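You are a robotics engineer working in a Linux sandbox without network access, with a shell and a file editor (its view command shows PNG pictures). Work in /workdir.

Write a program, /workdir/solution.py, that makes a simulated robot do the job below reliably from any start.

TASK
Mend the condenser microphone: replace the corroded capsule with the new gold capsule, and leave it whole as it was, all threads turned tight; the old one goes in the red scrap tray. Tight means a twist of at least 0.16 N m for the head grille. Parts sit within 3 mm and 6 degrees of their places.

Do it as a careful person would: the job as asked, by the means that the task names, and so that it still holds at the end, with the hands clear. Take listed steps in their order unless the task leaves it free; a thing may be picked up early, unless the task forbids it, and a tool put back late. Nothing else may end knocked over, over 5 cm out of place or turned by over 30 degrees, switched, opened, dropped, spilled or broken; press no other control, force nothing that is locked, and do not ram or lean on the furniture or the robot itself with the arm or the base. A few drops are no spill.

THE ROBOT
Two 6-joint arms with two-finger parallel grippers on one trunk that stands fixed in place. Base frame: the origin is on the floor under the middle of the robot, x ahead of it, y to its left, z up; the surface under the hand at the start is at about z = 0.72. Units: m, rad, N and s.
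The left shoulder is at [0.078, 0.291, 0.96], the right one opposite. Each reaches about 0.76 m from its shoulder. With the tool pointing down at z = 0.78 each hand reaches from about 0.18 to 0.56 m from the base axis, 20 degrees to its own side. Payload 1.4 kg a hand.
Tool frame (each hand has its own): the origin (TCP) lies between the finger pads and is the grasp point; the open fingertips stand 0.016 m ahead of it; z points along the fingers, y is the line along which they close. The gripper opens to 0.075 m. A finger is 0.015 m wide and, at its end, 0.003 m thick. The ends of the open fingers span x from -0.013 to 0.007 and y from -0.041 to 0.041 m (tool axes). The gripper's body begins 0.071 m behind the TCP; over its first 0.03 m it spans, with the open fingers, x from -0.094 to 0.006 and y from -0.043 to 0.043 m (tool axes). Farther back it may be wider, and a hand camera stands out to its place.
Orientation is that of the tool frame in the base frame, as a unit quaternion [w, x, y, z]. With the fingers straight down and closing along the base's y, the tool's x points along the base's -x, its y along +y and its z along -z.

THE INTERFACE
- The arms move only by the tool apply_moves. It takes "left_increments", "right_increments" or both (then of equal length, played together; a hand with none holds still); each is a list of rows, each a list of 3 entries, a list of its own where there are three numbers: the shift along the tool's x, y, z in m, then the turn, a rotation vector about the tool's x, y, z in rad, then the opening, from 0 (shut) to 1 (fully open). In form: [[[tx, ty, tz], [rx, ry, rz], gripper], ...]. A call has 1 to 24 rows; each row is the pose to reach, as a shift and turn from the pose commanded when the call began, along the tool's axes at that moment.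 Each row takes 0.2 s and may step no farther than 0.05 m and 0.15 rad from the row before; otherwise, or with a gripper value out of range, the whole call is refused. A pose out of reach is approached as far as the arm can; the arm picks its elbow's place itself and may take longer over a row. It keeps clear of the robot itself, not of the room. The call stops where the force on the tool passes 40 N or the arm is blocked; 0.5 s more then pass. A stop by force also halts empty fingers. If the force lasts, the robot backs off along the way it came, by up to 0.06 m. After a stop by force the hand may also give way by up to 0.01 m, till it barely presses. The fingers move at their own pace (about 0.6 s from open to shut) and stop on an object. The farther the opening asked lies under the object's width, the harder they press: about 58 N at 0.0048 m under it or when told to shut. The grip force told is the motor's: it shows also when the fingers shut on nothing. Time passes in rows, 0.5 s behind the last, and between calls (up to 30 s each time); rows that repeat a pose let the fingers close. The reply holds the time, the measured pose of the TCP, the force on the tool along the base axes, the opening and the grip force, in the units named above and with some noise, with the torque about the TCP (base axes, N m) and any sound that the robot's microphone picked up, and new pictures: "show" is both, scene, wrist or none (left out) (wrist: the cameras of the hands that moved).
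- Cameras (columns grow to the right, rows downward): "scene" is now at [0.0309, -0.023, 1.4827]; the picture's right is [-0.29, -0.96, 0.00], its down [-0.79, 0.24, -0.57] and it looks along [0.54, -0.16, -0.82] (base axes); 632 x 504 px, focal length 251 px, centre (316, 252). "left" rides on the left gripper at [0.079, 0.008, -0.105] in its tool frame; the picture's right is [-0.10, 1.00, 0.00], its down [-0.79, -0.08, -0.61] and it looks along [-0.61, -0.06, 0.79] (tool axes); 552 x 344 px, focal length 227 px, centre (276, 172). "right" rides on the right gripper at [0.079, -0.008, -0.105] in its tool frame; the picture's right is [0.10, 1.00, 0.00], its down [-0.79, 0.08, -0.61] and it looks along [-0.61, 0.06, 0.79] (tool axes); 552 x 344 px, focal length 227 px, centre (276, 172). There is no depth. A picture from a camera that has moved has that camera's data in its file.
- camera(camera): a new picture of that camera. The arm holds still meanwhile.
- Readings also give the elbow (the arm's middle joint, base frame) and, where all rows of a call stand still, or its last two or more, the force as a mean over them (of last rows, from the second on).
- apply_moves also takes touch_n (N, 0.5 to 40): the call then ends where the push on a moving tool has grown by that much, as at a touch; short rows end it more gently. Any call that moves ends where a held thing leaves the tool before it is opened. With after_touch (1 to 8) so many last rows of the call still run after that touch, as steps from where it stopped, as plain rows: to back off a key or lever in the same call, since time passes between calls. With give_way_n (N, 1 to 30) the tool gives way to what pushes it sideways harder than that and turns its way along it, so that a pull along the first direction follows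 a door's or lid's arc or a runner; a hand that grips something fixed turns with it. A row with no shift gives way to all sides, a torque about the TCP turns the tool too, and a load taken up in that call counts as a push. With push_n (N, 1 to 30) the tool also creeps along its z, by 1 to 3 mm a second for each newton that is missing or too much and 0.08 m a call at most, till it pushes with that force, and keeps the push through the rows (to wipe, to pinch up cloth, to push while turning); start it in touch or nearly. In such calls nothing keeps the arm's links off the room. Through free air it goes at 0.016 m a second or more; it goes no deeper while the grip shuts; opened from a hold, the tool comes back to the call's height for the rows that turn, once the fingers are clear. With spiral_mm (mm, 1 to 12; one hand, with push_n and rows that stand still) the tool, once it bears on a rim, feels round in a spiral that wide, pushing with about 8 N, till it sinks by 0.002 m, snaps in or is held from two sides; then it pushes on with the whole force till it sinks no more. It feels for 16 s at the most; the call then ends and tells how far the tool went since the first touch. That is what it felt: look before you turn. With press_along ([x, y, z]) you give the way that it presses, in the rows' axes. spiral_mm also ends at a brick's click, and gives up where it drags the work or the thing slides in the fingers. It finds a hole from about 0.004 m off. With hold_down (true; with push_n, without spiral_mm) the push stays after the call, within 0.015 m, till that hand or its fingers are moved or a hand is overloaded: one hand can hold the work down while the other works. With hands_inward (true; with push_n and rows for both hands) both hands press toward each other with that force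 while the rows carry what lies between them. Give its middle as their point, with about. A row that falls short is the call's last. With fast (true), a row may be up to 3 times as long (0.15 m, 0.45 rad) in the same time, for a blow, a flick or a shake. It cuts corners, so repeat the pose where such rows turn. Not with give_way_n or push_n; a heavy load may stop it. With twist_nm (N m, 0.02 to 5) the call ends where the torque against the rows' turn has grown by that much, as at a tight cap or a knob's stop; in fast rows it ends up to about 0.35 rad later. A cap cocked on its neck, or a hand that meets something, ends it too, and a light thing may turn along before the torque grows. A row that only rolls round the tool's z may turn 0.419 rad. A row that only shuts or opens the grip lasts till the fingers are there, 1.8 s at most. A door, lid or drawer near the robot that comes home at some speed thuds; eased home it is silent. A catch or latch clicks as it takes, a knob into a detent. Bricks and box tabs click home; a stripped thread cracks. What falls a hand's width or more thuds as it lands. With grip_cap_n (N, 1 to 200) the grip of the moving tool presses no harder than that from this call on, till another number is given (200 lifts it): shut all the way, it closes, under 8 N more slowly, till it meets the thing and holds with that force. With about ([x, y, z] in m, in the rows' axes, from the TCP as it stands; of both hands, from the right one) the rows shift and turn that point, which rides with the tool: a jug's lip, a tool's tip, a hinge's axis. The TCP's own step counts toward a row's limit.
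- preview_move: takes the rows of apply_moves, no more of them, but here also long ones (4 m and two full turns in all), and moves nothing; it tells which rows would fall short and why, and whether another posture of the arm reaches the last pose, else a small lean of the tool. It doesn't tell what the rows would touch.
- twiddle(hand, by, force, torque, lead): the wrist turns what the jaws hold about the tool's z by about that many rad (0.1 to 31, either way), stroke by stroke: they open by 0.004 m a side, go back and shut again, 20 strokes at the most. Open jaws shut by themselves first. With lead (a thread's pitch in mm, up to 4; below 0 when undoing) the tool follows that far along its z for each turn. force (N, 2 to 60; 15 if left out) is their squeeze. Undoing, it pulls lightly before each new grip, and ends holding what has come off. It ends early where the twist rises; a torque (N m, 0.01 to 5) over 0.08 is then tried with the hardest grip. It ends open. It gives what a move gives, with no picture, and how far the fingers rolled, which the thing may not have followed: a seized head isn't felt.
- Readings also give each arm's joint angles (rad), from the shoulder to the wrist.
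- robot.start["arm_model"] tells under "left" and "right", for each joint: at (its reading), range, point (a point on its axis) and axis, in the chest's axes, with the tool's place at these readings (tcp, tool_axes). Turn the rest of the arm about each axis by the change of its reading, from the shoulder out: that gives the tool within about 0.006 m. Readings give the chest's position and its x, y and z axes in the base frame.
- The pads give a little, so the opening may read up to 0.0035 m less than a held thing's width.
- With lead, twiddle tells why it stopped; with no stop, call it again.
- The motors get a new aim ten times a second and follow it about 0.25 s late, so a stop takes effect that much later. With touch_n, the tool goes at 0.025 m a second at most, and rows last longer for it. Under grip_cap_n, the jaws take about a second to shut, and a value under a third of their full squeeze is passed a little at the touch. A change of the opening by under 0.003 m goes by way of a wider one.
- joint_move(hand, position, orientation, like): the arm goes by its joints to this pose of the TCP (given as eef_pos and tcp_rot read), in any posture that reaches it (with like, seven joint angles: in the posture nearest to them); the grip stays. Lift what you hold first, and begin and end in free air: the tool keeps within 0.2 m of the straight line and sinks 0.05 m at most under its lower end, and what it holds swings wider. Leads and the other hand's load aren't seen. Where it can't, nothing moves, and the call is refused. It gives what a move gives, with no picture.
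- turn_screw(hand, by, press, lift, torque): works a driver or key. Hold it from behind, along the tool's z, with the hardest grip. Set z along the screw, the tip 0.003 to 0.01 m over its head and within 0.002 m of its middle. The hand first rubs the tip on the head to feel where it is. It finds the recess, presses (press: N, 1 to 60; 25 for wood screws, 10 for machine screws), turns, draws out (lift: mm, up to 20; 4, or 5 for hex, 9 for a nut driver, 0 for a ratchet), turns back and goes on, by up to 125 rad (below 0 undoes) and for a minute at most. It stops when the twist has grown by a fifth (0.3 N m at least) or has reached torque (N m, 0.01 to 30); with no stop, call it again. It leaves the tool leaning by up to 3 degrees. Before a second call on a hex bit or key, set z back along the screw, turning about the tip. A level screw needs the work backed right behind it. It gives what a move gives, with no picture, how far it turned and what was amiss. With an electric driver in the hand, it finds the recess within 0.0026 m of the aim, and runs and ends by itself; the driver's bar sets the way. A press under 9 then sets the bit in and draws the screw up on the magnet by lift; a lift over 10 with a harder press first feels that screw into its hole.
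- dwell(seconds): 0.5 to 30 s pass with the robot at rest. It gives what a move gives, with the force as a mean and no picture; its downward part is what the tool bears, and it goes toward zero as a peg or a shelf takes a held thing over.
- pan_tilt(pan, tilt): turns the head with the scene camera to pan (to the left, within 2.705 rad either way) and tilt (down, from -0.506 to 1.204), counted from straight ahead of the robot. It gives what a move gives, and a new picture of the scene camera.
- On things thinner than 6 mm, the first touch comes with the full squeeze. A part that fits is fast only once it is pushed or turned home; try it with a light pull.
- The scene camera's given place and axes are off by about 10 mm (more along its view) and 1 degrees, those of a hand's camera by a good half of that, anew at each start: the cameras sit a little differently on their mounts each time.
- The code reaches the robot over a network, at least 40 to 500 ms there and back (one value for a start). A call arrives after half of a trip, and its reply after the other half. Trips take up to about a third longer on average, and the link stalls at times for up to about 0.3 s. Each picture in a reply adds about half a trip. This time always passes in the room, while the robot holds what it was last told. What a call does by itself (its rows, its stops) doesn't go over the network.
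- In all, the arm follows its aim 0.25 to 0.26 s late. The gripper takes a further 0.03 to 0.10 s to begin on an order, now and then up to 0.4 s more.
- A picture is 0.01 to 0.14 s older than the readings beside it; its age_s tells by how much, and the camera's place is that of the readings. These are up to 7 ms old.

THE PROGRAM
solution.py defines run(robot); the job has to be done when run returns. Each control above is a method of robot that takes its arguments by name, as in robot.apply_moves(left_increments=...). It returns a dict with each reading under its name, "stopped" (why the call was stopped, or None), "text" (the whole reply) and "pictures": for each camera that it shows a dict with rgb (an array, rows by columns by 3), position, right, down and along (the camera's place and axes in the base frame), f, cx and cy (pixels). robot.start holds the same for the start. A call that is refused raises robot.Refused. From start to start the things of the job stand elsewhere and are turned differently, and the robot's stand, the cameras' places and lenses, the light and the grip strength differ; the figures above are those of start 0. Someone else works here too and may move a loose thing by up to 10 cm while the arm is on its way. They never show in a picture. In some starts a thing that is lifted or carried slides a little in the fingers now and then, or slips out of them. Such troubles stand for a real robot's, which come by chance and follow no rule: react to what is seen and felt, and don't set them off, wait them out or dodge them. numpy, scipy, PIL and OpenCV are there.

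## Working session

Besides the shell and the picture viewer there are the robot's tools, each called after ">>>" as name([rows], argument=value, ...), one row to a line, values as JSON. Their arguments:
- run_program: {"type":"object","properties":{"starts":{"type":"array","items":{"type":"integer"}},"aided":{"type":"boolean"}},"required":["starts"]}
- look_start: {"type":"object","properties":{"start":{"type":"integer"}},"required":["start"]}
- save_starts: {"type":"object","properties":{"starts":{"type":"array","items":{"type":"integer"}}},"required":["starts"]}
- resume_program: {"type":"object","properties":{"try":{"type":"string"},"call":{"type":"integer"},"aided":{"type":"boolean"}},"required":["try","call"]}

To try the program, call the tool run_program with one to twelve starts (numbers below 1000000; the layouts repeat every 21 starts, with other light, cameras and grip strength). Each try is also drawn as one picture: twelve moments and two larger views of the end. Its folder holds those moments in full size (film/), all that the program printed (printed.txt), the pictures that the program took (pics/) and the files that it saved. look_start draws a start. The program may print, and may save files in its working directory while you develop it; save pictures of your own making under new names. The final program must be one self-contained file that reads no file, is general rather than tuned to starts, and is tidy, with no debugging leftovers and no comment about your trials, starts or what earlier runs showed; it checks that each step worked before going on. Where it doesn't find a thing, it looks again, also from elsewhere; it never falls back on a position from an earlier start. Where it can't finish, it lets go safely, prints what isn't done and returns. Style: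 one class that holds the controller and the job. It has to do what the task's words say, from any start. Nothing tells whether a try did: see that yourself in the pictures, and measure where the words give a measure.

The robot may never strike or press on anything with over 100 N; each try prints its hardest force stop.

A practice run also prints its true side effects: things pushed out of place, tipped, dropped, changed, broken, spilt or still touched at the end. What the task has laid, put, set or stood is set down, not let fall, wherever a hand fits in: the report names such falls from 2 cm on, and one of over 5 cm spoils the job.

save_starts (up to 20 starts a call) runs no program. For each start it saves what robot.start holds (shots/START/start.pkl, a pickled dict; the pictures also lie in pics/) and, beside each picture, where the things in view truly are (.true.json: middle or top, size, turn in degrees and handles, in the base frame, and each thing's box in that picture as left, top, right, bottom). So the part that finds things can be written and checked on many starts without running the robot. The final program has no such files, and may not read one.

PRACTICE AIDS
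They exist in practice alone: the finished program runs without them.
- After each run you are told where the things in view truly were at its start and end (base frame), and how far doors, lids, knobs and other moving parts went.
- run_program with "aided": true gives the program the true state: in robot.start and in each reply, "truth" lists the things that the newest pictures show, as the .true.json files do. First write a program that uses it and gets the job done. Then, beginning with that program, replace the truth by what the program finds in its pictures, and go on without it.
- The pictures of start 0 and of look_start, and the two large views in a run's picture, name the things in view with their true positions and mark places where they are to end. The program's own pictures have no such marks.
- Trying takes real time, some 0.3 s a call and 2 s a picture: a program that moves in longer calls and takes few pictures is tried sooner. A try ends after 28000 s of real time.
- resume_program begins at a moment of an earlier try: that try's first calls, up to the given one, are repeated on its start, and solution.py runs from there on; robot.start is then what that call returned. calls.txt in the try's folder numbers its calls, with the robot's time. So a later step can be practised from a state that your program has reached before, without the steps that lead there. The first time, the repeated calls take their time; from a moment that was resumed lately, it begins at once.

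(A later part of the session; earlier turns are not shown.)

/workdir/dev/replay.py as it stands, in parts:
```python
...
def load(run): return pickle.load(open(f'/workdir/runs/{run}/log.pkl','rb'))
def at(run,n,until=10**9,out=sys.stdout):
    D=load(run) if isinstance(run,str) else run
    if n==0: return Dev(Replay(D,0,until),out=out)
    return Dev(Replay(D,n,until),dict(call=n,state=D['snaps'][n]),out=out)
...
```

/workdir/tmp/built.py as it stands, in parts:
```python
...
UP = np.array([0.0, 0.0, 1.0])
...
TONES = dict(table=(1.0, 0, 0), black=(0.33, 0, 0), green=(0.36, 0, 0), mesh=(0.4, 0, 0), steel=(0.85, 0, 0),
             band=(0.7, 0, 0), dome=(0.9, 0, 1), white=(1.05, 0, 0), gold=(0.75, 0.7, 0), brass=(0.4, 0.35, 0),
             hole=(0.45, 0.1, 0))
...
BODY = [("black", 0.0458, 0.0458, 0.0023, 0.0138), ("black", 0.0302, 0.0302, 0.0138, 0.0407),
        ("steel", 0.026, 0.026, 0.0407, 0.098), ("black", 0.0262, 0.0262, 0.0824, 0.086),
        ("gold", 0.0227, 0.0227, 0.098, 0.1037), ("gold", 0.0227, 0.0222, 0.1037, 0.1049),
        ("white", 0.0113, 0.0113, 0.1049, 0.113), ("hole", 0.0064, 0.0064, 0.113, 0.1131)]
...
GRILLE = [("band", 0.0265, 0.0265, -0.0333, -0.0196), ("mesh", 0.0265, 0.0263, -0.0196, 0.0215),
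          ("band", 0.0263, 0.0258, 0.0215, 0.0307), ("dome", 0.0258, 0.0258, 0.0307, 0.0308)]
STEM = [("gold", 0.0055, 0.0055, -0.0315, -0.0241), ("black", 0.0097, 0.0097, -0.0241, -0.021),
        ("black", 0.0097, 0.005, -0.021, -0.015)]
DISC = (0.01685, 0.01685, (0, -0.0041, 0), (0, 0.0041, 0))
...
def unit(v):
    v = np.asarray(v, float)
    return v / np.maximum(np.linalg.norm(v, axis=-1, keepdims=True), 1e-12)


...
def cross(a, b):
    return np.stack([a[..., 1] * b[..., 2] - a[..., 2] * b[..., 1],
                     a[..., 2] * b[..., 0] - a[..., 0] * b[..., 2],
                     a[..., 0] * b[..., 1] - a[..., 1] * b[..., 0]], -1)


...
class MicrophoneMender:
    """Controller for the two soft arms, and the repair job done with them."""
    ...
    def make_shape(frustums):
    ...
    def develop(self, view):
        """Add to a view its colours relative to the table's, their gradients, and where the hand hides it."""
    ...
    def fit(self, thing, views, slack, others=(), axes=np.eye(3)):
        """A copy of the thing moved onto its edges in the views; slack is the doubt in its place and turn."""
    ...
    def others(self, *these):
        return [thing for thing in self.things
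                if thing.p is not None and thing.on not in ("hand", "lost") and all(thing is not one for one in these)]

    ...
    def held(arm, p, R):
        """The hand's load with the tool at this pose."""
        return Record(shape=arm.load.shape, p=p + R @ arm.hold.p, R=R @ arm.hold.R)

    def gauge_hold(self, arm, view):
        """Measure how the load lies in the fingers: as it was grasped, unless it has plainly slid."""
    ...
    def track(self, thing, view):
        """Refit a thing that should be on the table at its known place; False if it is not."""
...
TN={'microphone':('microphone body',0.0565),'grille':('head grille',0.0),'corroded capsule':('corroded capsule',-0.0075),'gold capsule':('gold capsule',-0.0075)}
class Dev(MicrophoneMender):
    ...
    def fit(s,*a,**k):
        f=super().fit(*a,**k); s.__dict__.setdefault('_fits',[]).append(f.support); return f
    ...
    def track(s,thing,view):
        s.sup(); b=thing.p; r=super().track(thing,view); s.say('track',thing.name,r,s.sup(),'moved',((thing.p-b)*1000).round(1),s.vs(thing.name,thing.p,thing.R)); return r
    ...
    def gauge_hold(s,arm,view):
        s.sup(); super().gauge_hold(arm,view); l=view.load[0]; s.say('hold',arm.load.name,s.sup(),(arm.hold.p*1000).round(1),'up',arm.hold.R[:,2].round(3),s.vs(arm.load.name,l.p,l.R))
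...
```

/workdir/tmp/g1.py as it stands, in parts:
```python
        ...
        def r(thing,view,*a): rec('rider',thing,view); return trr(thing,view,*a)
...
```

View /workdir/tmp/a.png

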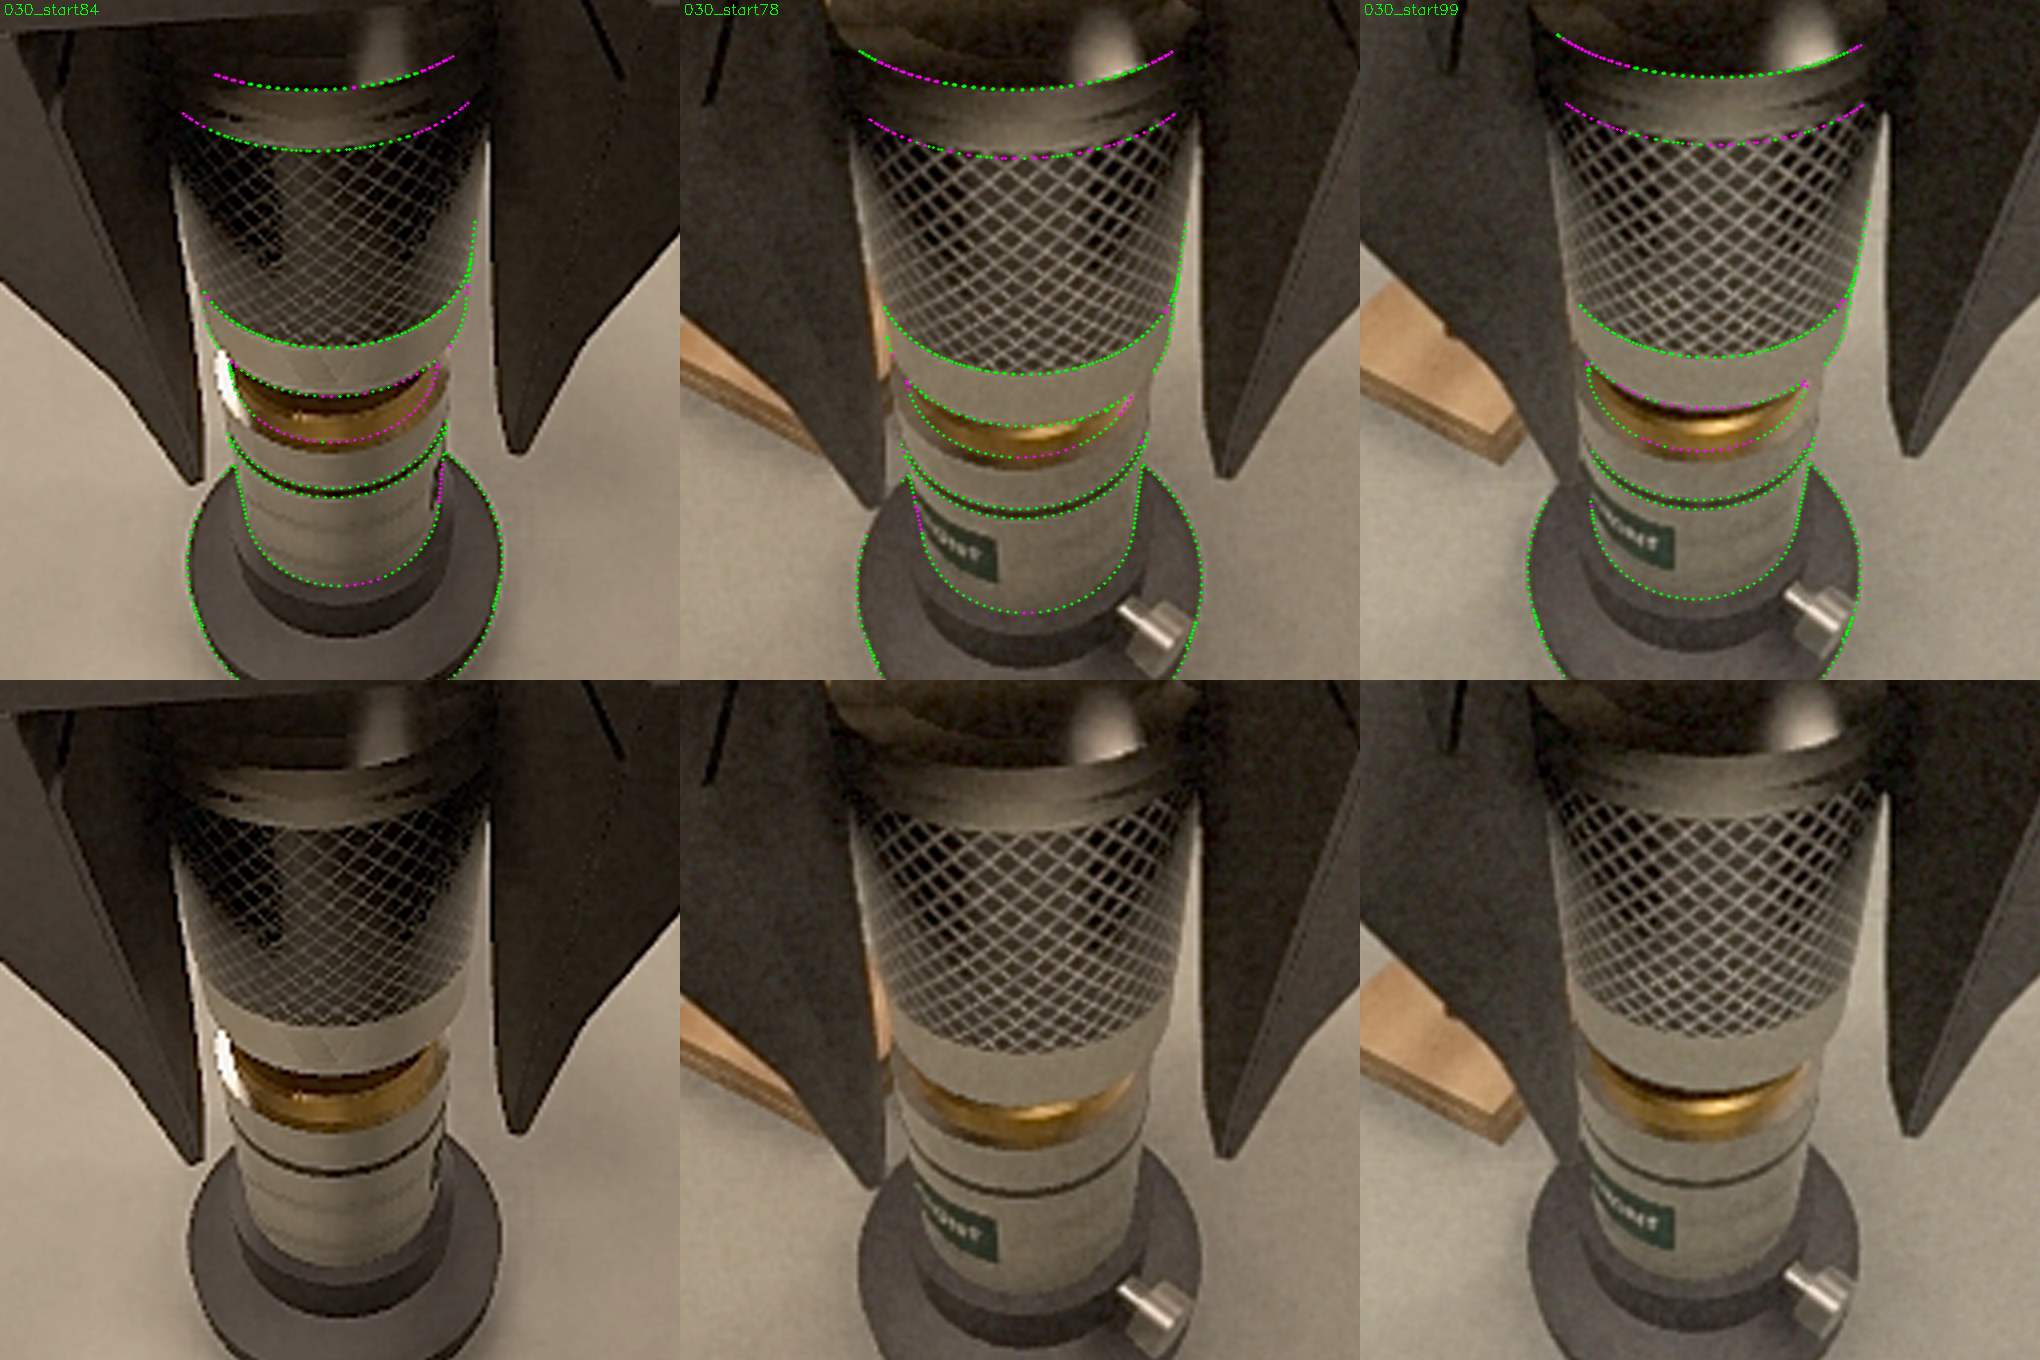

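```bash
cd /workdir && cat tmp/g1.py | head -50; python - <<'E'
import pickle,sys,collections
sys.path.insert(0,'/workdir/dev')
from replay import *
S=pickle.load(open('tmp/set1.pkl','rb'))
print(collections.Counter((r['kind'],r['name']) for r in S)); print(set(r['run'] for r in S))
E
```

```text
import sys; sys.path.insert(0,'/workdir/dev')
from replay import *
import copy,re
from multiprocessing import Pool
def one(f):
    run=f[5:-8]; D=load(run); out=[]
    ns=[int(l.split()[0][1:]) for l in open(f) if re.search('plan left (gold|corroded)',l)]
    for k in ns[:4]:
        k=max(c for c in D['snaps'] if c<=k)
        nxt=min([c for c in D['snaps'] if c>k] or [10**6])
        s=at(D,k,min(nxt,k+60),open(os.devnull,'w'))
        def rec(kind,thing,view,arm=None):
            v=copy.copy(view); v.load=list(view.load)
            for a in 'colour slopes soft_slopes off_hand off_palm'.split(): delattr(v,a)
            T={t['name']:t for t in s.state.get('truth',[]) if 'centre' in t}
            out.append(dict(run=run,n=s.n(),kind=kind,name=thing.name,view=v,T=T,side=view.camera,white=s.arms[view.camera].white,level=s.level,facing=s.facing,
                grasped=copy.deepcopy(arm.grasped) if arm else None,things=[(t.p,t.R,t.on) for t in s.things]))
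        gh,tr,trr=s.gauge_hold,s.track,s.track_rider
        def g(arm,view): rec('hold',arm.load,view,arm); return gh(arm,view)
        def t(thing,view): rec('track',thing,view); return tr(thing,view)
        def r(thing,view,*a): rec('rider',thing,view); return trr(thing,view,*a)
        s.gauge_hold,s.track,s.track_rider=g,t,r; s.snap=lambda:None
        try: s.advance()
        except (Done,s.Trouble): pass
        except Exception as e: print(run,k,repr(e))
    return out
if __name__=='__main__':
    fs=sorted(glob.glob('runs/02[89]*/dev.txt')+glob.glob('runs/030*/dev.txt'))
    with Pool(os.cpu_count()) as p: res=sum(p.map(one,fs,1),[])
    pickle.dump(res,open('tmp/set1.pkl','wb'))
    import collections; print(collections.Counter((r['kind'],r['name']) for r in res))
Counter({('track', 'microphone'): 223, ('hold', 'gold capsule'): 121, ('track', 'gold capsule'): 87, ('rider', 'corroded capsule'): 86, ('hold', 'corroded capsule'): 86, ('rider', 'gold capsule'): 50, ('track', 'corroded capsule'): 11})
{'029_start59', '030_start69', '030_start71', '028_start40', '030_start74', '030_start99', '028_start35', '029_start64', '029_start68', '029_start58', '030_start83', '030_start77', '029_start49', '029_start60', '029_start54', '028_start32', '029_start67', '029_start51', '030_start84', '028_start48', '028_start21', '030_start76', '029_start65', '030_start89', '030_start82', '030_start87', '028_start41', '030_start78'}
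```

```bash
cd /workdir && sed -e "s/plan left (gold|corroded)/plan left grille/; s/set1.pkl/set2.pkl/; s/k+60/k+22/" -e "s|        def rec(kind|        s.mic.shape=s.make_shape(BODY); s.grille.shape=s.make_shape(GRILLE); s.gold.shape=s.make_shape(STEM+[('brass/gold',)+DISC]); s.old.shape=s.make_shape(STEM+[('green',)+DISC])\n        def rec(kind|" tmp/g1.py > tmp/h4.py && python tmp/h4.py 2>&1 | tail -5
cat > tmp/h5.py <<'E'
import sys; sys.path.insert(0,'/workdir/dev')
from replay import *
import copy
np.set_printoptions(precision=1,suppress=True,linewidth=200)
S=pickle.load(open('tmp/set2.pkl','rb'))
# truth of held grille in tool axes along each carry
last=None
for r in S:
    if r['name']!='grille' or 'head grille' not in r['T']: continue
    v=r['view']; T=r['T']['head grille']
    rel=(np.array(T['centre'])-v.tool_p)*1000
    print(r['run'],r['n'],r['kind'],rel,T['tilt'],'' if r['grasped'] is None else r['grasped'].p*1000)
E
python tmp/h5.py | head -70
```

```text
REPLAY DIVERGES at 118
REPLAY DIVERGES at 111
REPLAY DIVERGES at 47
REPLAY DIVERGES at 151
Counter({('track', 'grille'): 92, ('hold', 'grille'): 83, ('track', 'microphone'): 63, ('rider', 'grille'): 8})
028_start21 121 track [-73.3 -49.2 -71.9] 0 
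028_start21 137 rider [-105.4   89.  -161.5] 0 
028_start32 184 track [ 38.3 -15.4 -65.7] 0 
028_start32 186 track [ 38.2 -11.5   6. ] 0 
028_start32 189 track [ 41.7 -10.3   7.6] 0 
028_start32 191 track [ 42.7 -12.2   9.3] 0 
028_start32 194 hold [ 40.6 -12.6  10.1] 0 [-44.3   1.5  -9. ]
028_start32 196 hold [ 37.3 -13.8  15.7] 5 [-44.3   1.5  -9. ]
028_start32 200 hold [ 38.9 -13.2  11.8] 1 [-44.3   1.5  -9. ]
028_start35 141 track [ 56.4  24.9 -77.2] 0 
028_start35 143 track [53.1 22.5  5.9] 0 
028_start35 145 track [54.6 21.9  9.2] 0 
028_start35 148 hold [52.9 22.9  9.6] 0 [-44.5  -1.   -9.6]
028_start35 150 hold [ 50.5 -17.9  13.2] 4 [-44.5  -1.   -9.6]
028_start35 153 hold [ 50.8 -19.4  12.2] 3 [-44.5  -1.   -9.6]
028_start35 155 hold [ 50.1 -20.3  12.5] 3 [-44.5  -1.   -9.6]
028_start35 157 hold [ 50.3 -20.4  12.3] 3 [-44.5  -1.   -9.6]
028_start40 125 track [118.6  19.4 -63.4] 0 
028_start40 141 rider [ -69.9   52.  -188.8] 0 
028_start40 182 track [ 54.8 -19.7 -70.2] 0 
028_start40 184 track [ 47.6 -16.    7. ] 0 
028_start40 187 track [ 51.7 -17.3  12.6] 0 
028_start40 190 hold [ 50.  -16.8  13.2] 0 [-45.2   0.5  -9.2]
028_start40 192 hold [ 42.7 -23.3  17.5] 3 [-45.2   0.5  -9.2]
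028_start40 196 hold [ 43.8 -24.7  14.9] 1 [-45.2   0.5  -9.2]
028_start41 107 track [ 43.7 -30.8 -77.3] 0 
028_start41 109 track [ 48.9 -32.9   3.7] 0 
028_start47 43 rider [ 50.8 -19.6 -83.5] 0 
028_start47 45 rider [27.2  4.3 -5.9] 0 
028_start48 136 track [ 33.2 -32.6 -62.4] 0 
028_start48 138 track [ 33.5 -34.3  11.4] 0 
028_start48 140 track [ 29.9 -34.6  11.4] 0 
028_start48 143 hold [ 28.9 -33.1  12. ] 0 [-42.3  -0.8  -8.2]
028_start48 145 hold [ 35.1 -20.3  15.8] 3 [-42.3  -0.8  -8.2]
028_start48 148 hold [ 35.9 -21.4  14. ] 1 [-42.3  -0.8  -8.2]
029_start49 66 rider [  0.6 -11.8 -78.3] 14 
029_start49 68 rider [-10.5   0.1   1.5] 14 
029_start49 71 rider [-7.1  0.5 -1.6] 14 
029_start49 73 rider [-5.9  0.  -2.3] 14 
029_start49 76 hold [-6.3  0.8 -1.3] 13 [-9.1 -0.2  1.8]
029_start49 79 hold [-5.6 -1.6 -0.1] 1 [-9.1 -0.2  1.8]
029_start49 84 track [  3.6 -12.2 -75.9] 0 
029_start49 163 track [ 10.8 -27.2 -81.1] 0 
029_start49 165 track [ 14.3 -27.3   5.8] 0 
029_start49 168 track [ 18.  -24.    7.8] 0 
029_start49 171 track [ 20.6 -28.    9.5] 0 
029_start49 176 hold [ 18.3 -27.7   8.8] 0 [-44.3   0.1  -8.9]
029_start49 178 hold [ 17.4 -27.6  11.1] 2 [-44.3   0.1  -8.9]
029_start49 181 hold [ 17.3 -28.   10.5] 1 [-44.3   0.1  -8.9]
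029_start51 104 track [-22.5  20.8 -61.9] 0 
029_start51 114 track [  6.3  44.5 -65.7] 0 
029_start51 116 track [ 9.2 41.7 10.8] 0 
029_start51 118 track [ 6.4 38.3 10.3] 0 
029_start51 121 hold [ 6.4 38.7 11.5] 0 [-43.9   0.5  -8.6]
029_start51 124 hold [ 18.9 -30.7  12. ] 1 [-43.9   0.5  -8.6]
029_start51 127 hold [ 18.  -31.6  12.1] 1 [-43.9   0.5  -8.6]
029_start54 108 track [ 18.4 -22.4 -72.6] 0 
029_start54 110 track [ 20.4 -24.9   7.2] 0 
029_start54 113 track [ 20.  -27.8  11.6] 0 
029_start54 115 track [ 18.7 -24.8  10.2] 0 
029_start54 118 hold [ 17.4 -25.   10.2] 0 [-42.9  -0.1  -8.3]
029_start54 120 hold [26.9  1.3 13.8] 3 [-42.9  -0.1  -8.3]
029_start54 124 hold [28.2  3.2 13.5] 2 [-42.9  -0.1  -8.3]
029_start58 159 track [ 52.9 -13.6 -79.7] 0 
029_start58 161 track [ 57.2 -16.2   4.7] 0 
029_start58 164 hold [ 56.4 -17.6   5.3] 0 [-43.5  -0.3  -6.6]
029_start58 166 hold [ 45.5 -27.8   7.5] 3 [-43.5  -0.3  -6.6]
029_start58 169 hold [ 45.4 -30.5   5.8] 1 [-43.5  -0.3  -6.6]
029_start59 114 track [ 33.4 -19.5 -62.7] 0 
029_start59 116 track [ 33.7 -16.8   9.1] 0 Exception ignored on flushing sys.stdout:
BrokenPipeError: [Errno 32] Broken pipe
```

```bash
cd /workdir && cat > tmp/h6.py <<'E'
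import sys; sys.path.insert(0,'/workdir/dev')
from replay import *
import copy
from multiprocessing import Pool
np.set_printoptions(precision=1,suppress=True,linewidth=200)
S=pickle.load(open('tmp/set2.pkl','rb'))
first=None
for r in S:
    if r['kind']!='hold' and r['name']!='microphone': first=None
    if r['kind']=='hold':
        first=first or r['grasped']; r['grasped']=first
base=at('030_start69',96,out=open(os.devnull,'w'))
def setup(r):
    s=base; s.level=r['level']; s.facing=r['facing']; arm=s.arms[r['side']]; arm.white=r['white']
    s.mic.shape=s.make_shape(BODY); s.grille.shape=s.make_shape(GRILLE); s.old.shape=s.make_shape(STEM+[('green',)+DISC]); s.gold.shape=s.make_shape(STEM+[('brass/gold',)+DISC])
    for t,(p,R,on) in zip(s.things,r['things']): t.p,t.R,t.on=p,R,on
    v=s.develop(copy.copy(r['view'])); return s,arm,v
V=[(.004,.0007,.004,.01,.015,.01),(.001,.0007,.004,.01,.015,.01),(.0004,.0007,.004,.01,.015,.01),(.0002,.0007,.004,.01,.015,.01),(.0002,.0007,.004,.01,.004,.01),(.0002,.0007,.0002,.01,.004,.01),(1e-5,1e-5,1e-5,1e-5,1e-5,1e-5)]
def job(i):
    r=S[i]; out=[]
    for sl in V:
        s,arm,v=setup(r); arm.load=s.grille; arm.hold=copy.deepcopy(r['grasped'])
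        g=s.held(arm,v.tool_p,v.tool_R); across=v.tool_R[:,1]; ahead=unit(cross(across,g.R[:,2])); axes=np.c_[ahead,across,cross(ahead,across)]
        l=MicrophoneMender.fit(s,g,[v],sl,s.others(),axes); v.load=[l]; arm.load=None
        if not (np.linalg.norm((l.p-s.mic.p)[:2])<0.02 and l.p[2]-s.mic.p[2]<0.165 and MicrophoneMender.track(s,s.mic,v)): return None
        T=r['T']; tg=np.array(T['head grille']['centre']); tm=np.array(T['microphone body']['centre'])
        out.append((((l.p-tg)-(s.mic.p+s.mic.R[:,2]*.0565-tm))@v.tool_R*1000,l.support))
    return i,out
if __name__=='__main__':
    I=[i for i,r in enumerate(S) if r['kind']=='hold' and r['grasped'].p[0]<-0.03 and 'microphone body' in r['T']]
    with Pool(2) as p: res=[x for x in p.map(job,I) if x]
    for i,o in res: print(S[i]['run'],S[i]['n'],*[f'{e} {x:.2f}|' for e,x in o])
    for k,sl in enumerate(V):
        A=np.array([o[k][0] for _,o in res]); print(sl,A.mean(0),A.std(0),np.abs(A-A.mean(0)).max(0))
E
python tmp/h6.py | sed 's/  */ /g'
```

```text
028_start32 200 [-1.7 0.8 1.8] 0.84| [-2.1 0.8 2.4] 0.84| [-2.2 0.8 2.5] 0.85| [-2.3 0.7 2.6] 0.85| [-2.4 0.7 2.7] 0.84| [-2.3 0.8 2.5] 0.84| [-2.6 2.1 2.8] 0.64|
028_start35 153 [-1.8 0.5 1.7] 0.76| [-1.3 0.5 1.1] 0.76| [-1. 0.5 0.7] 0.76| [-0.9 0.5 0.6] 0.76| [-0.8 0.5 0.6] 0.76| [-1. 0.5 0.8] 0.76| [-0.7 -0.4 0.7] 0.60|
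028_start35 155 [-1.6 1.4 1.9] 0.73| [-1.2 1.3 1.5] 0.73| [-0.9 1.4 1.1] 0.72| [-0.8 1.4 1. ] 0.72| [-0.8 1.3 1. ] 0.72| [-0.9 1.3 1.2] 0.72| [-0.8 0.4 1.4] 0.56|
028_start35 157 [-1.7 0.9 1.8] 0.74| [-1.2 0.9 1.3] 0.74| [-0.8 0.9 0.9] 0.74| [-0.7 0.9 0.8] 0.73| [-0.7 0.9 0.7] 0.73| [-0.9 0.9 1. ] 0.74| [-0.7 -0. 1.1] 0.57|
028_start40 196 [-2. 1.5 0.3] 0.71| [-2.3 1.4 0.6] 0.71| [-2.5 1.4 0.9] 0.71| [-2.5 1.4 0.9] 0.71| [-2.4 1.4 0.7] 0.71| [-2.4 1.4 0.7] 0.71| [-2.6 1.9 0.8] 0.66|
028_start48 148 [-1.6 0.6 1.2] 0.66| [-1.4 0.6 0.9] 0.66| [-1.1 0.6 0.6] 0.66| [-1. 0.6 0.5] 0.66| [-1. 0.6 0.4] 0.66| [-1.1 0.6 0.5] 0.66| [-0.9 0.1 0.6] 0.63|
029_start49 181 [ 0.9 -0. -0.2] 0.75| [ 0.6 -0. 0.1] 0.76| [ 0.3 -0. 0.5] 0.76| [ 0.2 -0. 0.6] 0.76| [ 0.2 -0. 0.6] 0.76| [ 0.2 -0. 0.6] 0.76| [0.2 0.3 0.6] 0.75|
029_start51 127 [-0.1 0.7 0.3] 0.67| [-0.2 0.7 0.5] 0.67| [-0.4 0.6 0.7] 0.67| [-0.4 0.6 0.8] 0.67| [-0.4 0.6 0.6] 0.67| [-0.4 0.6 0.6] 0.67| [-0.5 1.3 0.7] 0.64|
029_start54 124 [-0.9 0.5 -0.2] 0.65| [-1.1 0.5 0.1] 0.65| [-1.4 0.5 0.5] 0.65| [-1.5 0.5 0.6] 0.65| [-1.4 0.5 0.4] 0.65| [-1.4 0.5 0.3] 0.65| [-1.6 0.7 0.3] 0.63|
029_start58 169 [-0.1 0.5 -0.1] 0.70| [ 0.2 0.5 -0.5] 0.70| [ 0.7 0.6 -1.1] 0.69| [ 0.8 0.6 -1.2] 0.69| [ 0.8 0.6 -1.2] 0.69| [ 0.7 0.6 -0.9] 0.70| [ 1. 0.8 -1. ] 0.71|
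029_start59 127 [-3.3 0.1 2.6] 0.80| [-3.1 0.1 2.3] 0.80| [-2.9 0.1 2.1] 0.80| [-2.8 0.1 2. ] 0.80| [-2.8 0.1 2. ] 0.80| [-2.9 0.1 2.1] 0.80| [-2.8 0.8 2.3] 0.71|
029_start60 133 [-1.5 1. -0.4] 0.75| [-1.6 1. -0.3] 0.75| [-1.8 1. -0. ] 0.75| [-1.9 1. 0.1] 0.75| [-1.8 1. -0.1] 0.74| [-1.8 1. -0.1] 0.74| [-1.9 1.3 -0.1] 0.74|
029_start64 127 [-0. 1.4 -0. ] 0.75| [ 0.3 1.4 -0.5] 0.74| [ 0.6 1.5 -0.9] 0.74| [ 0.7 1.5 -1. ] 0.75| [ 0.8 1.5 -1.2] 0.74| [0.4 1.4 0.4] 0.47| [0.7 1.5 0.9] 0.32|
029_start65 159 [-1.6 0.7 0.7] 0.63| [-2. 0.6 1.3] 0.63| [-2.5 0.6 1.8] 0.64| [-2.6 0.6 1.9] 0.64| [-2.4 0.6 1.6] 0.63| [-2.3 0.6 1.4] 0.63| [-2.7 1.9 1.6] 0.41|
029_start67 132 [-1.3 1.5 0.9] 0.83| [-1.1 1.5 0.6] 0.83| [-1. 1.5 0.4] 0.83| [-0.9 1.5 0.4] 0.83| [-0.9 1.5 0.2] 0.82| [-1. 1.5 0.5] 0.82| [-0.8 0.8 0.2] 0.79|
029_start68 212 [-0.2 0.4 1.3] 0.73| [-0.4 0.4 1.5] 0.73| [-0.5 0.3 1.6] 0.73| [-0.5 0.3 1.7] 0.73| [-0.5 0.3 1.6] 0.73| [-0.6 0.3 1.7] 0.73| [-0.5 0.4 1.8] 0.67|
030_start71 115 [-1.5 0.2 -0.2] 0.71| [-1.9 0.2 0.2] 0.71| [-2.2 0.1 0.5] 0.71| [-2.2 0.1 0.6] 0.71| [-2.2 0.1 0.4] 0.71| [-2.2 0.1 0.4] 0.71| [-2.3 0.5 0.5] 0.70|
030_start74 127 [-2. 0.8 2. ] 0.74| [-2.3 0.7 2.2] 0.74| [-2.5 0.7 2.6] 0.74| [-2.6 0.7 2.7] 0.74| [-2.5 0.7 2.4] 0.74| [-2.5 0.7 2.4] 0.74| [-2.6 0.9 2.3] 0.74|
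030_start76 124 [-2.8 -0.4 1.1] 0.71| [-2.8 -0.4 1.1] 0.71| [-2.8 -0.4 1.1] 0.71| [-2.8 -0.4 1.1] 0.71| [-2.7 -0.4 0.8] 0.71| [-2.7 -0.4 0.9] 0.71| [-2.9 0.1 1.2] 0.70|
030_start77 153 [-1.7 0.8 1.7] 0.70| [-1.7 0.8 1.7] 0.70| [-1.6 0.8 1.6] 0.70| [-1.6 0.8 1.6] 0.70| [-1.6 0.8 1.5] 0.70| [-1.7 0.8 1.6] 0.70| [-1.6 1.4 1.6] 0.64|
030_start77 155 [-1.3 1.4 1.7] 0.66| [-1.2 1.4 1.6] 0.66| [-1.1 1.4 1.5] 0.66| [-1.1 1.4 1.5] 0.66| [-1.2 1.4 1.6] 0.66| [-1.1 1.4 1.5] 0.66| [-1.1 2. 1.6] 0.62|
030_start77 157 [-0.9 0.8 1.2] 0.67| [-0.9 0.8 1.2] 0.67| [-0.8 0.8 1.2] 0.67| [-0.8 0.8 1.2] 0.67| [-0.8 0.8 1. ] 0.66| [-0.9 0.8 1.2] 0.67| [-0.9 1.4 1.4] 0.63|
030_start78 214 [ 3. -0.6 -4.5] 0.74| [ 2.2 -0.6 -3.6] 0.74| [ 1.5 -0.7 -2.7] 0.75| [ 1.3 -0.8 -2.4] 0.75| [ 1.4 -0.9 -3.7] 0.59| [ 1.4 -0.9 -3.6] 0.59| [ 1.2 -0.8 -3.5] 0.52|
030_start82 176 [-3.3 1.5 2. ] 0.82| [-3.4 1.5 2.2] 0.82| [-3.3 1.5 2.1] 0.82| [-3.3 1.5 2.1] 0.82| [-3.3 1.5 2. ] 0.82| [-3.3 1.5 2. ] 0.82| [-3.2 1.2 2. ] 0.83|
030_start83 120 [-2.2 0.5 0.7] 0.65| [-2.6 0.5 1.2] 0.65| [-3. 0.4 1.7] 0.65| [-3.1 0.4 1.8] 0.65| [-2.1 0.5 -0. ] 0.64| [-2.1 0.5 -0. ] 0.64| [-3. 1.2 1.3] 0.54|
030_start84 225 [-4.4 1.6 7. ] 0.75| [-3.9 1.6 6.5] 0.75| [-3.5 1.6 6. ] 0.76| [-3.4 1.7 5.9] 0.75| [-3.4 1.7 5.9] 0.75| [-3.5 1.7 6. ] 0.75| [-3.3 1.6 6.1] 0.74|
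030_start87 155 [-1. -0.3 -0.7] 0.74| [-0.9 -0.3 -0.9] 0.74| [-0.8 -0.3 -1. ] 0.74| [-0.8 -0.3 -1. ] 0.74| [-0.8 -0.3 -1.1] 0.74| [-0.9 -0.3 -1. ] 0.74| [-0.8 -0.2 -0.9] 0.74|
030_start89 156 [0.1 1. 0.4] 0.81| [0.3 1. 0.2] 0.81| [ 0.5 1. -0.1] 0.81| [ 0.6 1. -0.2] 0.81| [0.5 1.1 0.2] 0.81| [0.4 1.1 0.3] 0.81| [ 0.6 -0.1 0.4] 0.52|
030_start99 185 [ 1.1 -0.7 -2.5] 0.68| [ 0.8 -0.7 -2. ] 0.68| [ 0.4 -0.8 -1.6] 0.69| [ 0.3 -0.8 -1.5] 0.69| [ 0.4 -0.9 -2.4] 0.63| [ 0.4 -0.9 -2.3] 0.62| [ 0.3 -1.6 -2.2] 0.56|
(0.004, 0.0007, 0.004, 0.01, 0.015, 0.01) [-1.2 0.7 0.8] [1.4 0.6 1.9] [4.2 1.3 6.2]
(0.001, 0.0007, 0.004, 0.01, 0.015, 0.01) [-1.2 0.6 0.8] [1.3 0.6 1.7] [3.5 1.4 5.7]
(0.0004, 0.0007, 0.004, 0.01, 0.015, 0.01) [-1.3 0.6 0.9] [1.3 0.6 1.6] [2.8 1.4 5.1]
(0.0002, 0.0007, 0.004, 0.01, 0.015, 0.01) [-1.3 0.6 0.9] [1.3 0.7 1.5] [2.6 1.5 5. ]
(0.0002, 0.0007, 0.004, 0.01, 0.004, 0.01) [-1.2 0.6 0.7] [1.3 0.7 1.7] [2.6 1.5 5.2]
(0.0002, 0.0007, 0.0002, 0.01, 0.004, 0.01) [-1.3 0.6 0.8] [1.2 0.7 1.6] [2.6 1.5 5.2]
(1e-05, 1e-05, 1e-05, 1e-05, 1e-05, 1e-05) [-1.3 0.7 0.9] [1.3 0.9 1.6] [2.5 2.3 5.2]
```

```bash
cd /workdir && cat > tmp/h7.py <<'E'
import sys; sys.path.insert(0,'/workdir/dev')
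from replay import *
import replay
import copy
from multiprocessing import Pool
np.set_printoptions(precision=1,suppress=True,linewidth=200)
S=pickle.load(open('tmp/set2.pkl','rb'))+pickle.load(open('tmp/set1.pkl','rb'))
first=None
for r in S:
    if r['kind']!='hold' and r['name']!='microphone': first=None
    if r['kind']=='hold':
        first=first or r['grasped']; r['grasped']=first
base=at('030_start69',96,out=open(os.devnull,'w'))
GOLD=STEM+[('brass/gold',.01665,.01665)+DISC[2:]]
TONES['sheen']=(0.8,0.35,0); TONES['pale']=(0.8,0.5,0)
def setup(r,body):
    s=base; s.level=r['level']; s.facing=r['facing']; arm=s.arms[r['side']]; arm.white=r['white']
    s.mic.shape=s.make_shape(body); s.grille.shape=s.make_shape(GRILLE); s.old.shape=s.make_shape(STEM+[('green',)+DISC]); s.gold.shape=s.make_shape(GOLD)
    for t,(p,R,on) in zip(s.things,r['things']): t.p,t.R,t.on=p,R,on
    v=s.develop(copy.copy(r['view'])); return s,arm,v
def alt(i,x): b=list(BODY); b[i:i+1]=x; return b
V={'now':BODY,'skirt':BODY+[('gold',.0238,.0238,.098,.0982)],'skirt2':BODY+[('gold',.0245,.0245,.098,.0982)],'cap':alt(2,[('steel/gold',)+BODY[2][1:]])}
def job(i):
    r=S[i]; out=[]
    for body in V.values():
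        s,arm,v=setup(r,body); gr=r['name']=='grille'; arm.load=s.grille if gr else s.gold; arm.hold=copy.deepcopy(r['grasped'])
        g=s.held(arm,v.tool_p,v.tool_R); across=v.tool_R[:,1]; ahead=unit(cross(across,g.R[:,2])); axes=np.c_[ahead,across,cross(ahead,across)]
        if not (np.linalg.norm((g.p-s.mic.p)[:2])<0.02 and g.p[2]-s.mic.p[2]<0.165): arm.load=None; return None
        if gr: l=MicrophoneMender.fit(s,g,[v],(.0003,.0007,.004,.01,.015,.01),s.others(),axes); v.load=[l]
        else: s.gold.play=(.06,.1,.012); arm.grasped=arm.hold; MicrophoneMender.gauge_hold(s,arm,v); l=v.load[0]
        arm.load=None; s._fits=[]
        if not MicrophoneMender.track(s,s.mic,v): return None
        T=r['T']; tn,h=TN[r['name']]; tg=np.array(T[tn]['centre']); tm=np.array(T['microphone body']['centre'])
        u=unit((s.mic.p-v.p)*[1,1,0]); F=np.c_[u,cross(UP,u),UP]
        out.append((((l.p+l.R[:,2]*h-tg)-(s.mic.p+s.mic.R[:,2]*.0565-tm)-(s.mic.R[:,2]-UP)*.05)@F*1000,max(s._fits),s.mic.R[:,2]@F*100))
    return i,out
if __name__=='__main__':
    for name in ('grille','gold capsule'):
        I=[i for i,r in enumerate(S) if r['kind']=='hold' and r['name']==name and (name!='grille' or r['grasped'].p[0]<-0.03) and 'microphone body' in r['T'] and not (r['run'].endswith('69') and r['n']>110)]
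        with Pool(2) as p: res=[x for x in p.map(job,I) if x]
        if name=='grille':
          for i,o in res: print(S[i]['run'],S[i]['n'],*[f'{e} {x:.2f} {t[:2]}|' for e,x,t in o])
        for k,sl in enumerate(V):
            A=np.array([o[k][0] for _,o in res]); B=np.array([o[k][2] for _,o in res]); print(name,len(A),sl,A.mean(0),A.std(0),np.abs(A).max(0),'sup',np.mean([o[k][1] for _,o in res]).round(3),'tilt',B.mean(0)[:2],B.std(0)[:2])
E
python tmp/h7.py | sed 's/  */ /g'
```

```text
028_start32 200 [ 2.2 0.5 -2.6] 0.81 [0.1 0.9]| [ 1.5 0.4 -1.3] 0.69 [0.2 0.9]| [ 1.8 0.5 -0.9] 0.88 [-0.6 0.8]| [ 2.1 0.5 -2.8] 0.91 [0.5 0.8]|
028_start35 153 [ 0.8 0.1 -0.7] 0.82 [0.3 0.9]| [ 1.3 1. -0.3] 0.85 [-0.4 -0.1]| [ 1. 0.7 -0.4] 0.84 [-0.1 0.2]| [ 0.9 -0.2 -1. ] 0.84 [0.4 1.2]|
028_start35 155 [ 0.6 0.9 -1. ] 0.85 [0.3 1. ]| [ 1.2 1.9 -0.7] 0.81 [-0.4 -0.1]| [ 0.9 1.2 -0.8] 0.84 [-0.1 0.6]| [ 0.2 0.8 -0.6] 0.87 [0.6 1.1]|
028_start35 157 [ 0.6 0.4 -0.8] 0.83 [0.3 1. ]| [ 1.2 1.4 -0.4] 0.85 [-0.6 0. ]| [ 0.8 0.9 -0.5] 0.87 [-0. 0.5]| [ 0.1 0.2 -0.4] 0.86 [0.7 1.3]|
028_start40 196 [ 1.9 0.9 -0.9] 0.87 [0.9 1.6]| [ 1.8 1.3 -0.6] 0.76 [0.8 1.2]| [1.2 0.7 0.5] 0.80 [0.9 1.8]| [ 1.7 0.8 -0.7] 0.87 [1. 1.6]|
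028_start48 148 [ 0.8 0.2 -0.5] 0.73 [0.4 0.8]| [0.6 0.3 0.6] 0.76 [-0.1 0.8]| [ 0.9 0.2 -0.5] 0.76 [0.2 0.9]| [ 0.3 0. -0.1] 0.70 [0.7 1.1]|
029_start49 181 [-0.1 -0.2 -0.6] 0.88 [-0.3 0.3]| [-0.3 -0.3 -0.6] 0.80 [-0.1 0.4]| [-0. -0.2 -0.4] 0.79 [-0.5 0.4]| [-0.3 -0.3 -0.5] 0.86 [-0. 0.5]|
029_start51 127 [ 0.5 0.2 -0.7] 0.86 [-0.3 0.9]| [-0. 0.2 -0.1] 0.73 [-0.1 1. ]| [-0. 0.1 0.2] 0.75 [-0.3 1. ]| [-0.2 0.2 0.1] 0.82 [-0. 1.]|
029_start54 124 [ 0.8 0.4 -0.5] 0.78 [1.2 0.3]| [ 1.4 -1.1 -0.7] 0.79 [0.5 1.8]| [ 1.2 -0. -0.7] 0.84 [0.8 0.8]| [ 0.6 0.7 -0.4] 0.83 [1.4 0. ]|
029_start58 169 [-0.7 -0.2 1.1] 0.82 [-0.2 1.4]| [-1. -0.4 1.6] 0.77 [-0.2 1.7]| [-0.8 -0.2 1.4] 0.74 [-0.3 1.4]| [-0.6 -0.4 0.8] 0.76 [-0.1 1.6]|
029_start59 127 [ 2.6 0.2 -2. ] 0.88 [0.6 0.6]| [ 2.4 -0.2 -2.3] 0.82 [1. 0.9]| [ 1.9 -1.1 -1.3] 0.79 [0.9 1.9]| [ 2.1 0.1 -1.6] 0.81 [0.8 0.6]|
029_start60 133 [ 1.1 0.7 -0. ] 0.78 [1.4 0.5]| [1.9 0.9 0.5] 0.77 [0.3 0.3]| [ 1.5 0.9 -0. ] 0.89 [0.9 0.4]| [0.8 0.6 0.2] 0.91 [1.7 0.7]|
029_start64 127 [-1. 0.5 0.9] 0.86 [0.3 1.8]| [-0.8 0.5 0.7] 0.76 [0.3 1.8]| [-1.6 0.6 2.4] 0.89 [0.1 1.6]| [-1. 0.3 0.8] 0.88 [0.5 2. ]|
029_start65 159 [ 2.1 0.5 -1.9] 0.76 [0.7 0.4]| [ 2. -0.9 -1. ] 0.80 [0.2 1.9]| [ 1.9 0.1 -1.1] 0.84 [0.4 0.9]| [ 1.2 0.9 -0.8] 0.84 [1.1 0. ]|
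029_start67 132 [ 0.5 0.6 -0.4] 0.88 [0.5 1.9]| [ 1.1 0.6 -1.4] 0.82 [0.5 2. ]| [0.3 0.6 0.2] 0.83 [0.4 2. ]| [ 0.7 0.5 -0.9] 0.86 [0.6 2.1]|
029_start68 212 [ 0.9 0.1 -1.7] 0.89 [-0.8 0.7]| [ 0.9 0.1 -2.3] 0.84 [-0.4 0.7]| [ 0.8 -0. -1.5] 0.71 [-0.8 0.8]| [ 0.7 -0.1 -1.5] 0.85 [-0.6 0.8]|
030_start71 115 [ 1.7 0.3 -0.6] 0.83 [ 1. -0.1]| [ 2.8 -1.1 -0.8] 0.83 [-0.2 1.3]| [ 2.2 -0.5 -0.7] 0.90 [0.4 0.7]| [ 1.8 0.3 -0.8] 0.87 [ 1.1 -0.1]|
030_start74 127 [ 2.5 0.4 -2.6] 0.81 [0.1 1. ]| [ 1.8 0.2 -1.4] 0.77 [0.2 1.3]| [ 1.6 0.2 -0.9] 0.86 [0. 1.3]| [ 2.3 0.5 -2.5] 0.87 [0.4 0.9]|
030_start76 124 [ 2.3 -0.4 -1.1] 0.79 [1.1 0.6]| [ 2.2 -0.7 0.7] 0.83 [0.1 0.9]| [ 1.7 -0.3 0.4] 0.90 [0.7 0.5]| [ 2.5 -0.5 -1.8] 0.88 [1.3 0.7]|
030_start77 153 [ 1.6 0.3 -1.6] 0.80 [0.1 1. ]| [ 1.2 1.5 -0.3] 0.86 [-0.3 -0.2]| [ 1.4 0.8 -1. ] 0.87 [-0.1 0.6]| [ 1.8 -0.1 -2. ] 0.85 [0.2 1.4]|
030_start77 155 [ 1. 0.9 -1.5] 0.81 [0.2 1. ]| [ 0.8 1.8 -0.1] 0.86 [-0.4 0.1]| [ 0.6 1.2 -0.4] 0.87 [-0.1 0.7]| [ 0.2 0.5 -0.5] 0.85 [0.5 1.4]|
030_start77 157 [ 0.8 0.4 -1.1] 0.82 [0.2 1. ]| [0.4 1.4 0.1] 0.84 [-0.2 -0.1]| [ 0.2 0.8 -0.1] 0.86 [0.1 0.6]| [-0.4 -0.1 0.3] 0.84 [0.6 1.4]|
030_start78 214 [-1.6 -0.5 2.5] 0.88 [ 0.3 -0.5]| [-1.7 -0.6 2.4] 0.76 [ 0.4 -0.4]| [-1.6 -0.9 2.7] 0.81 [ 0.2 -0.1]| [-1.8 -0.6 2.5] 0.85 [ 0.4 -0.3]|
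030_start82 176 [ 3. 1. -2.2] 0.81 [0.1 1.9]| [1.7 1.1 0.7] 0.87 [-0.3 1.8]| [ 2.3 1.2 -0.9] 0.91 [0.1 1.7]| [ 3.3 0.8 -3.2] 0.90 [0.5 2.2]|
030_start83 120 [ 2.7 0.3 -1.7] 0.75 [0.6 0.8]| [ 2.7 -0.3 -0.2] 0.82 [-0.4 1.5]| [ 2. 0.2 -0.2] 0.85 [0.3 1. ]| [ 2.5 0.3 -1.7] 0.85 [0.8 0.8]|
030_start84 225 [ 3.7 1.2 -5.9] 0.84 [-0.4 1.2]| [ 2.9 2.4 -3.4] 0.84 [-1. -0.]| [ 2.2 1.7 -3.3] 0.89 [-0.4 0.6]| [ 3.7 1. -6.3] 0.85 [-0.1 1.5]|
030_start87 155 [ 0.6 -0.3 1. ] 0.81 [0.4 0.1]| [ 0.5 -0.6 1.1] 0.84 [0.5 0.4]| [ 0.6 -0.4 1. ] 0.77 [0.4 0.2]| [ 0.4 -0.4 1.1] 0.77 [0.6 0.3]|
030_start89 156 [-0.4 0.6 0.1] 0.89 [-0.5 0.7]| [-0.6 0.7 -0.4] 0.86 [-0.1 0.7]| [-1.4 0.8 -0.5] 0.76 [0.8 0.5]| [-0.6 0.5 0.2] 0.81 [-0.3 0.9]|
030_start99 185 [-0.7 -0.8 1.6] 0.89 [ 0.7 -0.1]| [-0.8 -0.9 1.5] 0.80 [0.9 0.1]| [-0.4 -0.9 1.6] 0.83 [0.4 0.1]| [-0.8 -0.9 1.5] 0.90 [0.9 0.1]|
grille 29 now [ 1.1 0.3 -0.9] [1.2 0.5 1.5] [3.7 1.2 5.9] sup 0.829 tilt [0.3 0.8] [0.5 0.6]
grille 29 skirt [ 1. 0.4 -0.3] [1.2 1. 1.2] [2.9 2.4 3.4] sup 0.807 tilt [0. 0.8] [0.5 0.7]
grille 29 skirt2 [ 0.8 0.3 -0.2] [1.1 0.7 1.2] [2.3 1.7 3.3] sup 0.833 tilt [0.2 0.8] [0.4 0.5]
grille 29 cap [ 0.8 0.2 -0.8] [1.3 0.5 1.6] [3.7 1. 6.3] sup 0.847 tilt [0.6 1. ] [0.5 0.7]
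gold capsule 45 now [0.6 0.3 0.1] [1.6 0.5 0.9] [5.7 1.5 1.7] sup 0.879 tilt [0.2 0.4] [0.6 0.8]
gold capsule 45 skirt [0.2 0.3 0.5] [2. 0.6 1.2] [6.8 2.9 2.7] sup 0.764 tilt [0.6 0.3] [0.7 0.8]
gold capsule 45 skirt2 [0.3 0.3 0.5] [2.4 0.7 1.5] [9. 3.2 3.8] sup 0.72 tilt [0.6 0.4] [1.1 0.8]
gold capsule 45 cap [0.3 0.3 0.6] [1.8 0.6 1. ] [7. 2.6 2.6] sup 0.795 tilt [0.5 0.3] [0.6 0.8]
```

```bash
cd /workdir && sed -i "s/^V={'now'.*/TONES['mirror']=(np.nan,0,0)\nV={'now':BODY,'mirror':alt(2,[('steel\/mirror',)+BODY[2][1:]])}/" tmp/h7.py && python tmp/h7.py 2>&1 | sed 's/  */ /g'
```

```text
028_start32 200 [ 2.2 0.5 -2.6] 0.81 [0.1 0.9]| [ 2.3 0.4 -2.6] 0.91 [0.1 0.9]|
028_start35 153 [ 0.8 0.1 -0.7] 0.82 [0.3 0.9]| [ 0.7 0. -0.5] 0.89 [0.3 1. ]|
028_start35 155 [ 0.6 0.9 -1. ] 0.85 [0.3 1. ]| [ 0.5 0.9 -0.8] 0.90 [0.4 1. ]|
028_start35 157 [ 0.6 0.4 -0.8] 0.83 [0.3 1. ]| [ 0.4 0.4 -0.5] 0.91 [0.4 1. ]|
028_start40 196 [ 1.9 0.9 -0.9] 0.87 [0.9 1.6]| [ 1.9 0.9 -0.8] 0.92 [0.9 1.5]|
028_start48 148 [ 0.8 0.2 -0.5] 0.73 [0.4 0.8]| [ 1.2 0.1 -1.2] 0.81 [0.3 1. ]|
029_start49 181 [-0.1 -0.2 -0.6] 0.88 [-0.3 0.3]| [-0.1 -0.2 -0.6] 0.93 [-0.3 0.4]|
029_start51 127 [ 0.5 0.2 -0.7] 0.86 [-0.3 0.9]| [-0.1 0.2 0. ] 0.91 [-0.1 0.9]|
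029_start54 124 [ 0.8 0.4 -0.5] 0.78 [1.2 0.3]| [ 0.8 0.4 -0.5] 0.88 [1.2 0.3]|
029_start58 169 [-0.7 -0.2 1.1] 0.82 [-0.2 1.4]| [-0.6 -0.3 1. ] 0.89 [-0.2 1.5]|
029_start59 127 [ 2.6 0.2 -2. ] 0.88 [0.6 0.6]| [ 2.4 0.1 -1.8] 0.89 [0.6 0.6]|
029_start60 133 [ 1.1 0.7 -0. ] 0.78 [1.4 0.5]| [ 1.1 0.7 -0. ] 0.89 [1.4 0.5]|
029_start64 127 [-1. 0.5 0.9] 0.86 [0.3 1.8]| [-0.8 0.5 0.6] 0.93 [0.2 1.8]|
029_start65 159 [ 2.1 0.5 -1.9] 0.76 [0.7 0.4]| [ 1.5 0.6 -0.9] 0.88 [0.8 0.4]|
029_start67 132 [ 0.5 0.6 -0.4] 0.88 [0.5 1.9]| [ 0.2 0.6 -0.1] 0.94 [0.6 1.9]|
029_start68 212 [ 0.9 0.1 -1.7] 0.89 [-0.8 0.7]| [ 0.8 0. -1.6] 0.91 [-0.7 0.7]|
030_start71 115 [ 1.7 0.3 -0.6] 0.83 [ 1. -0.1]| [ 1.7 0.3 -0.5] 0.92 [ 1. -0.1]|
030_start74 127 [ 2.5 0.4 -2.6] 0.81 [0.1 1. ]| [ 2.6 0.4 -2.6] 0.90 [0.1 1.1]|
030_start76 124 [ 2.3 -0.4 -1.1] 0.79 [1.1 0.6]| [ 2.1 -0.3 -0.8] 0.90 [1.1 0.5]|
030_start77 153 [ 1.6 0.3 -1.6] 0.80 [0.1 1. ]| [ 1.7 0.3 -1.8] 0.89 [0. 1.1]|
030_start77 155 [ 1. 0.9 -1.5] 0.81 [0.2 1. ]| [ 0.8 0.9 -1.1] 0.90 [0.2 1. ]|
030_start77 157 [ 0.8 0.4 -1.1] 0.82 [0.2 1. ]| [ 0.5 0.3 -0.7] 0.91 [0.2 1. ]|
030_start78 214 [-1.6 -0.5 2.5] 0.88 [ 0.3 -0.5]| [-1.6 -0.6 2.5] 0.93 [ 0.3 -0.3]|
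030_start82 176 [ 3. 1. -2.2] 0.81 [0.1 1.9]| [ 3. 0.9 -2.2] 0.91 [0.2 2. ]|
030_start83 120 [ 2.7 0.3 -1.7] 0.75 [0.6 0.8]| [ 2.3 0.3 -1.2] 0.88 [0.7 0.8]|
030_start84 225 [ 3.7 1.2 -5.9] 0.84 [-0.4 1.2]| [ 3.5 1.1 -5.6] 0.92 [-0.4 1.2]|
030_start87 155 [ 0.6 -0.3 1. ] 0.81 [0.4 0.1]| [ 0.5 -0.4 1. ] 0.88 [0.5 0.2]|
030_start89 156 [-0.4 0.6 0.1] 0.89 [-0.5 0.7]| [-0.4 0.6 0.1] 0.90 [-0.4 0.8]|
030_start99 185 [-0.7 -0.8 1.6] 0.89 [ 0.7 -0.1]| [-0.7 -0.8 1.5] 0.96 [ 0.7 -0. ]|
grille 29 now [ 1.1 0.3 -0.9] [1.2 0.5 1.5] [3.7 1.2 5.9] sup 0.829 tilt [0.3 0.8] [0.5 0.6]
grille 29 mirror [ 1. 0.3 -0.7] [1.2 0.5 1.5] [3.5 1.1 5.6] sup 0.903 tilt [0.3 0.9] [0.5 0.6]
gold capsule 45 now [0.6 0.3 0.1] [1.6 0.5 0.9] [5.7 1.5 1.7] sup 0.879 tilt [0.2 0.4] [0.6 0.8]
gold capsule 45 mirror [0.3 0.2 0.5] [1.5 0.5 1. ] [5.2 1.1 2.1] sup 0.878 tilt [0.3 0.3] [0.7 0.7]
```

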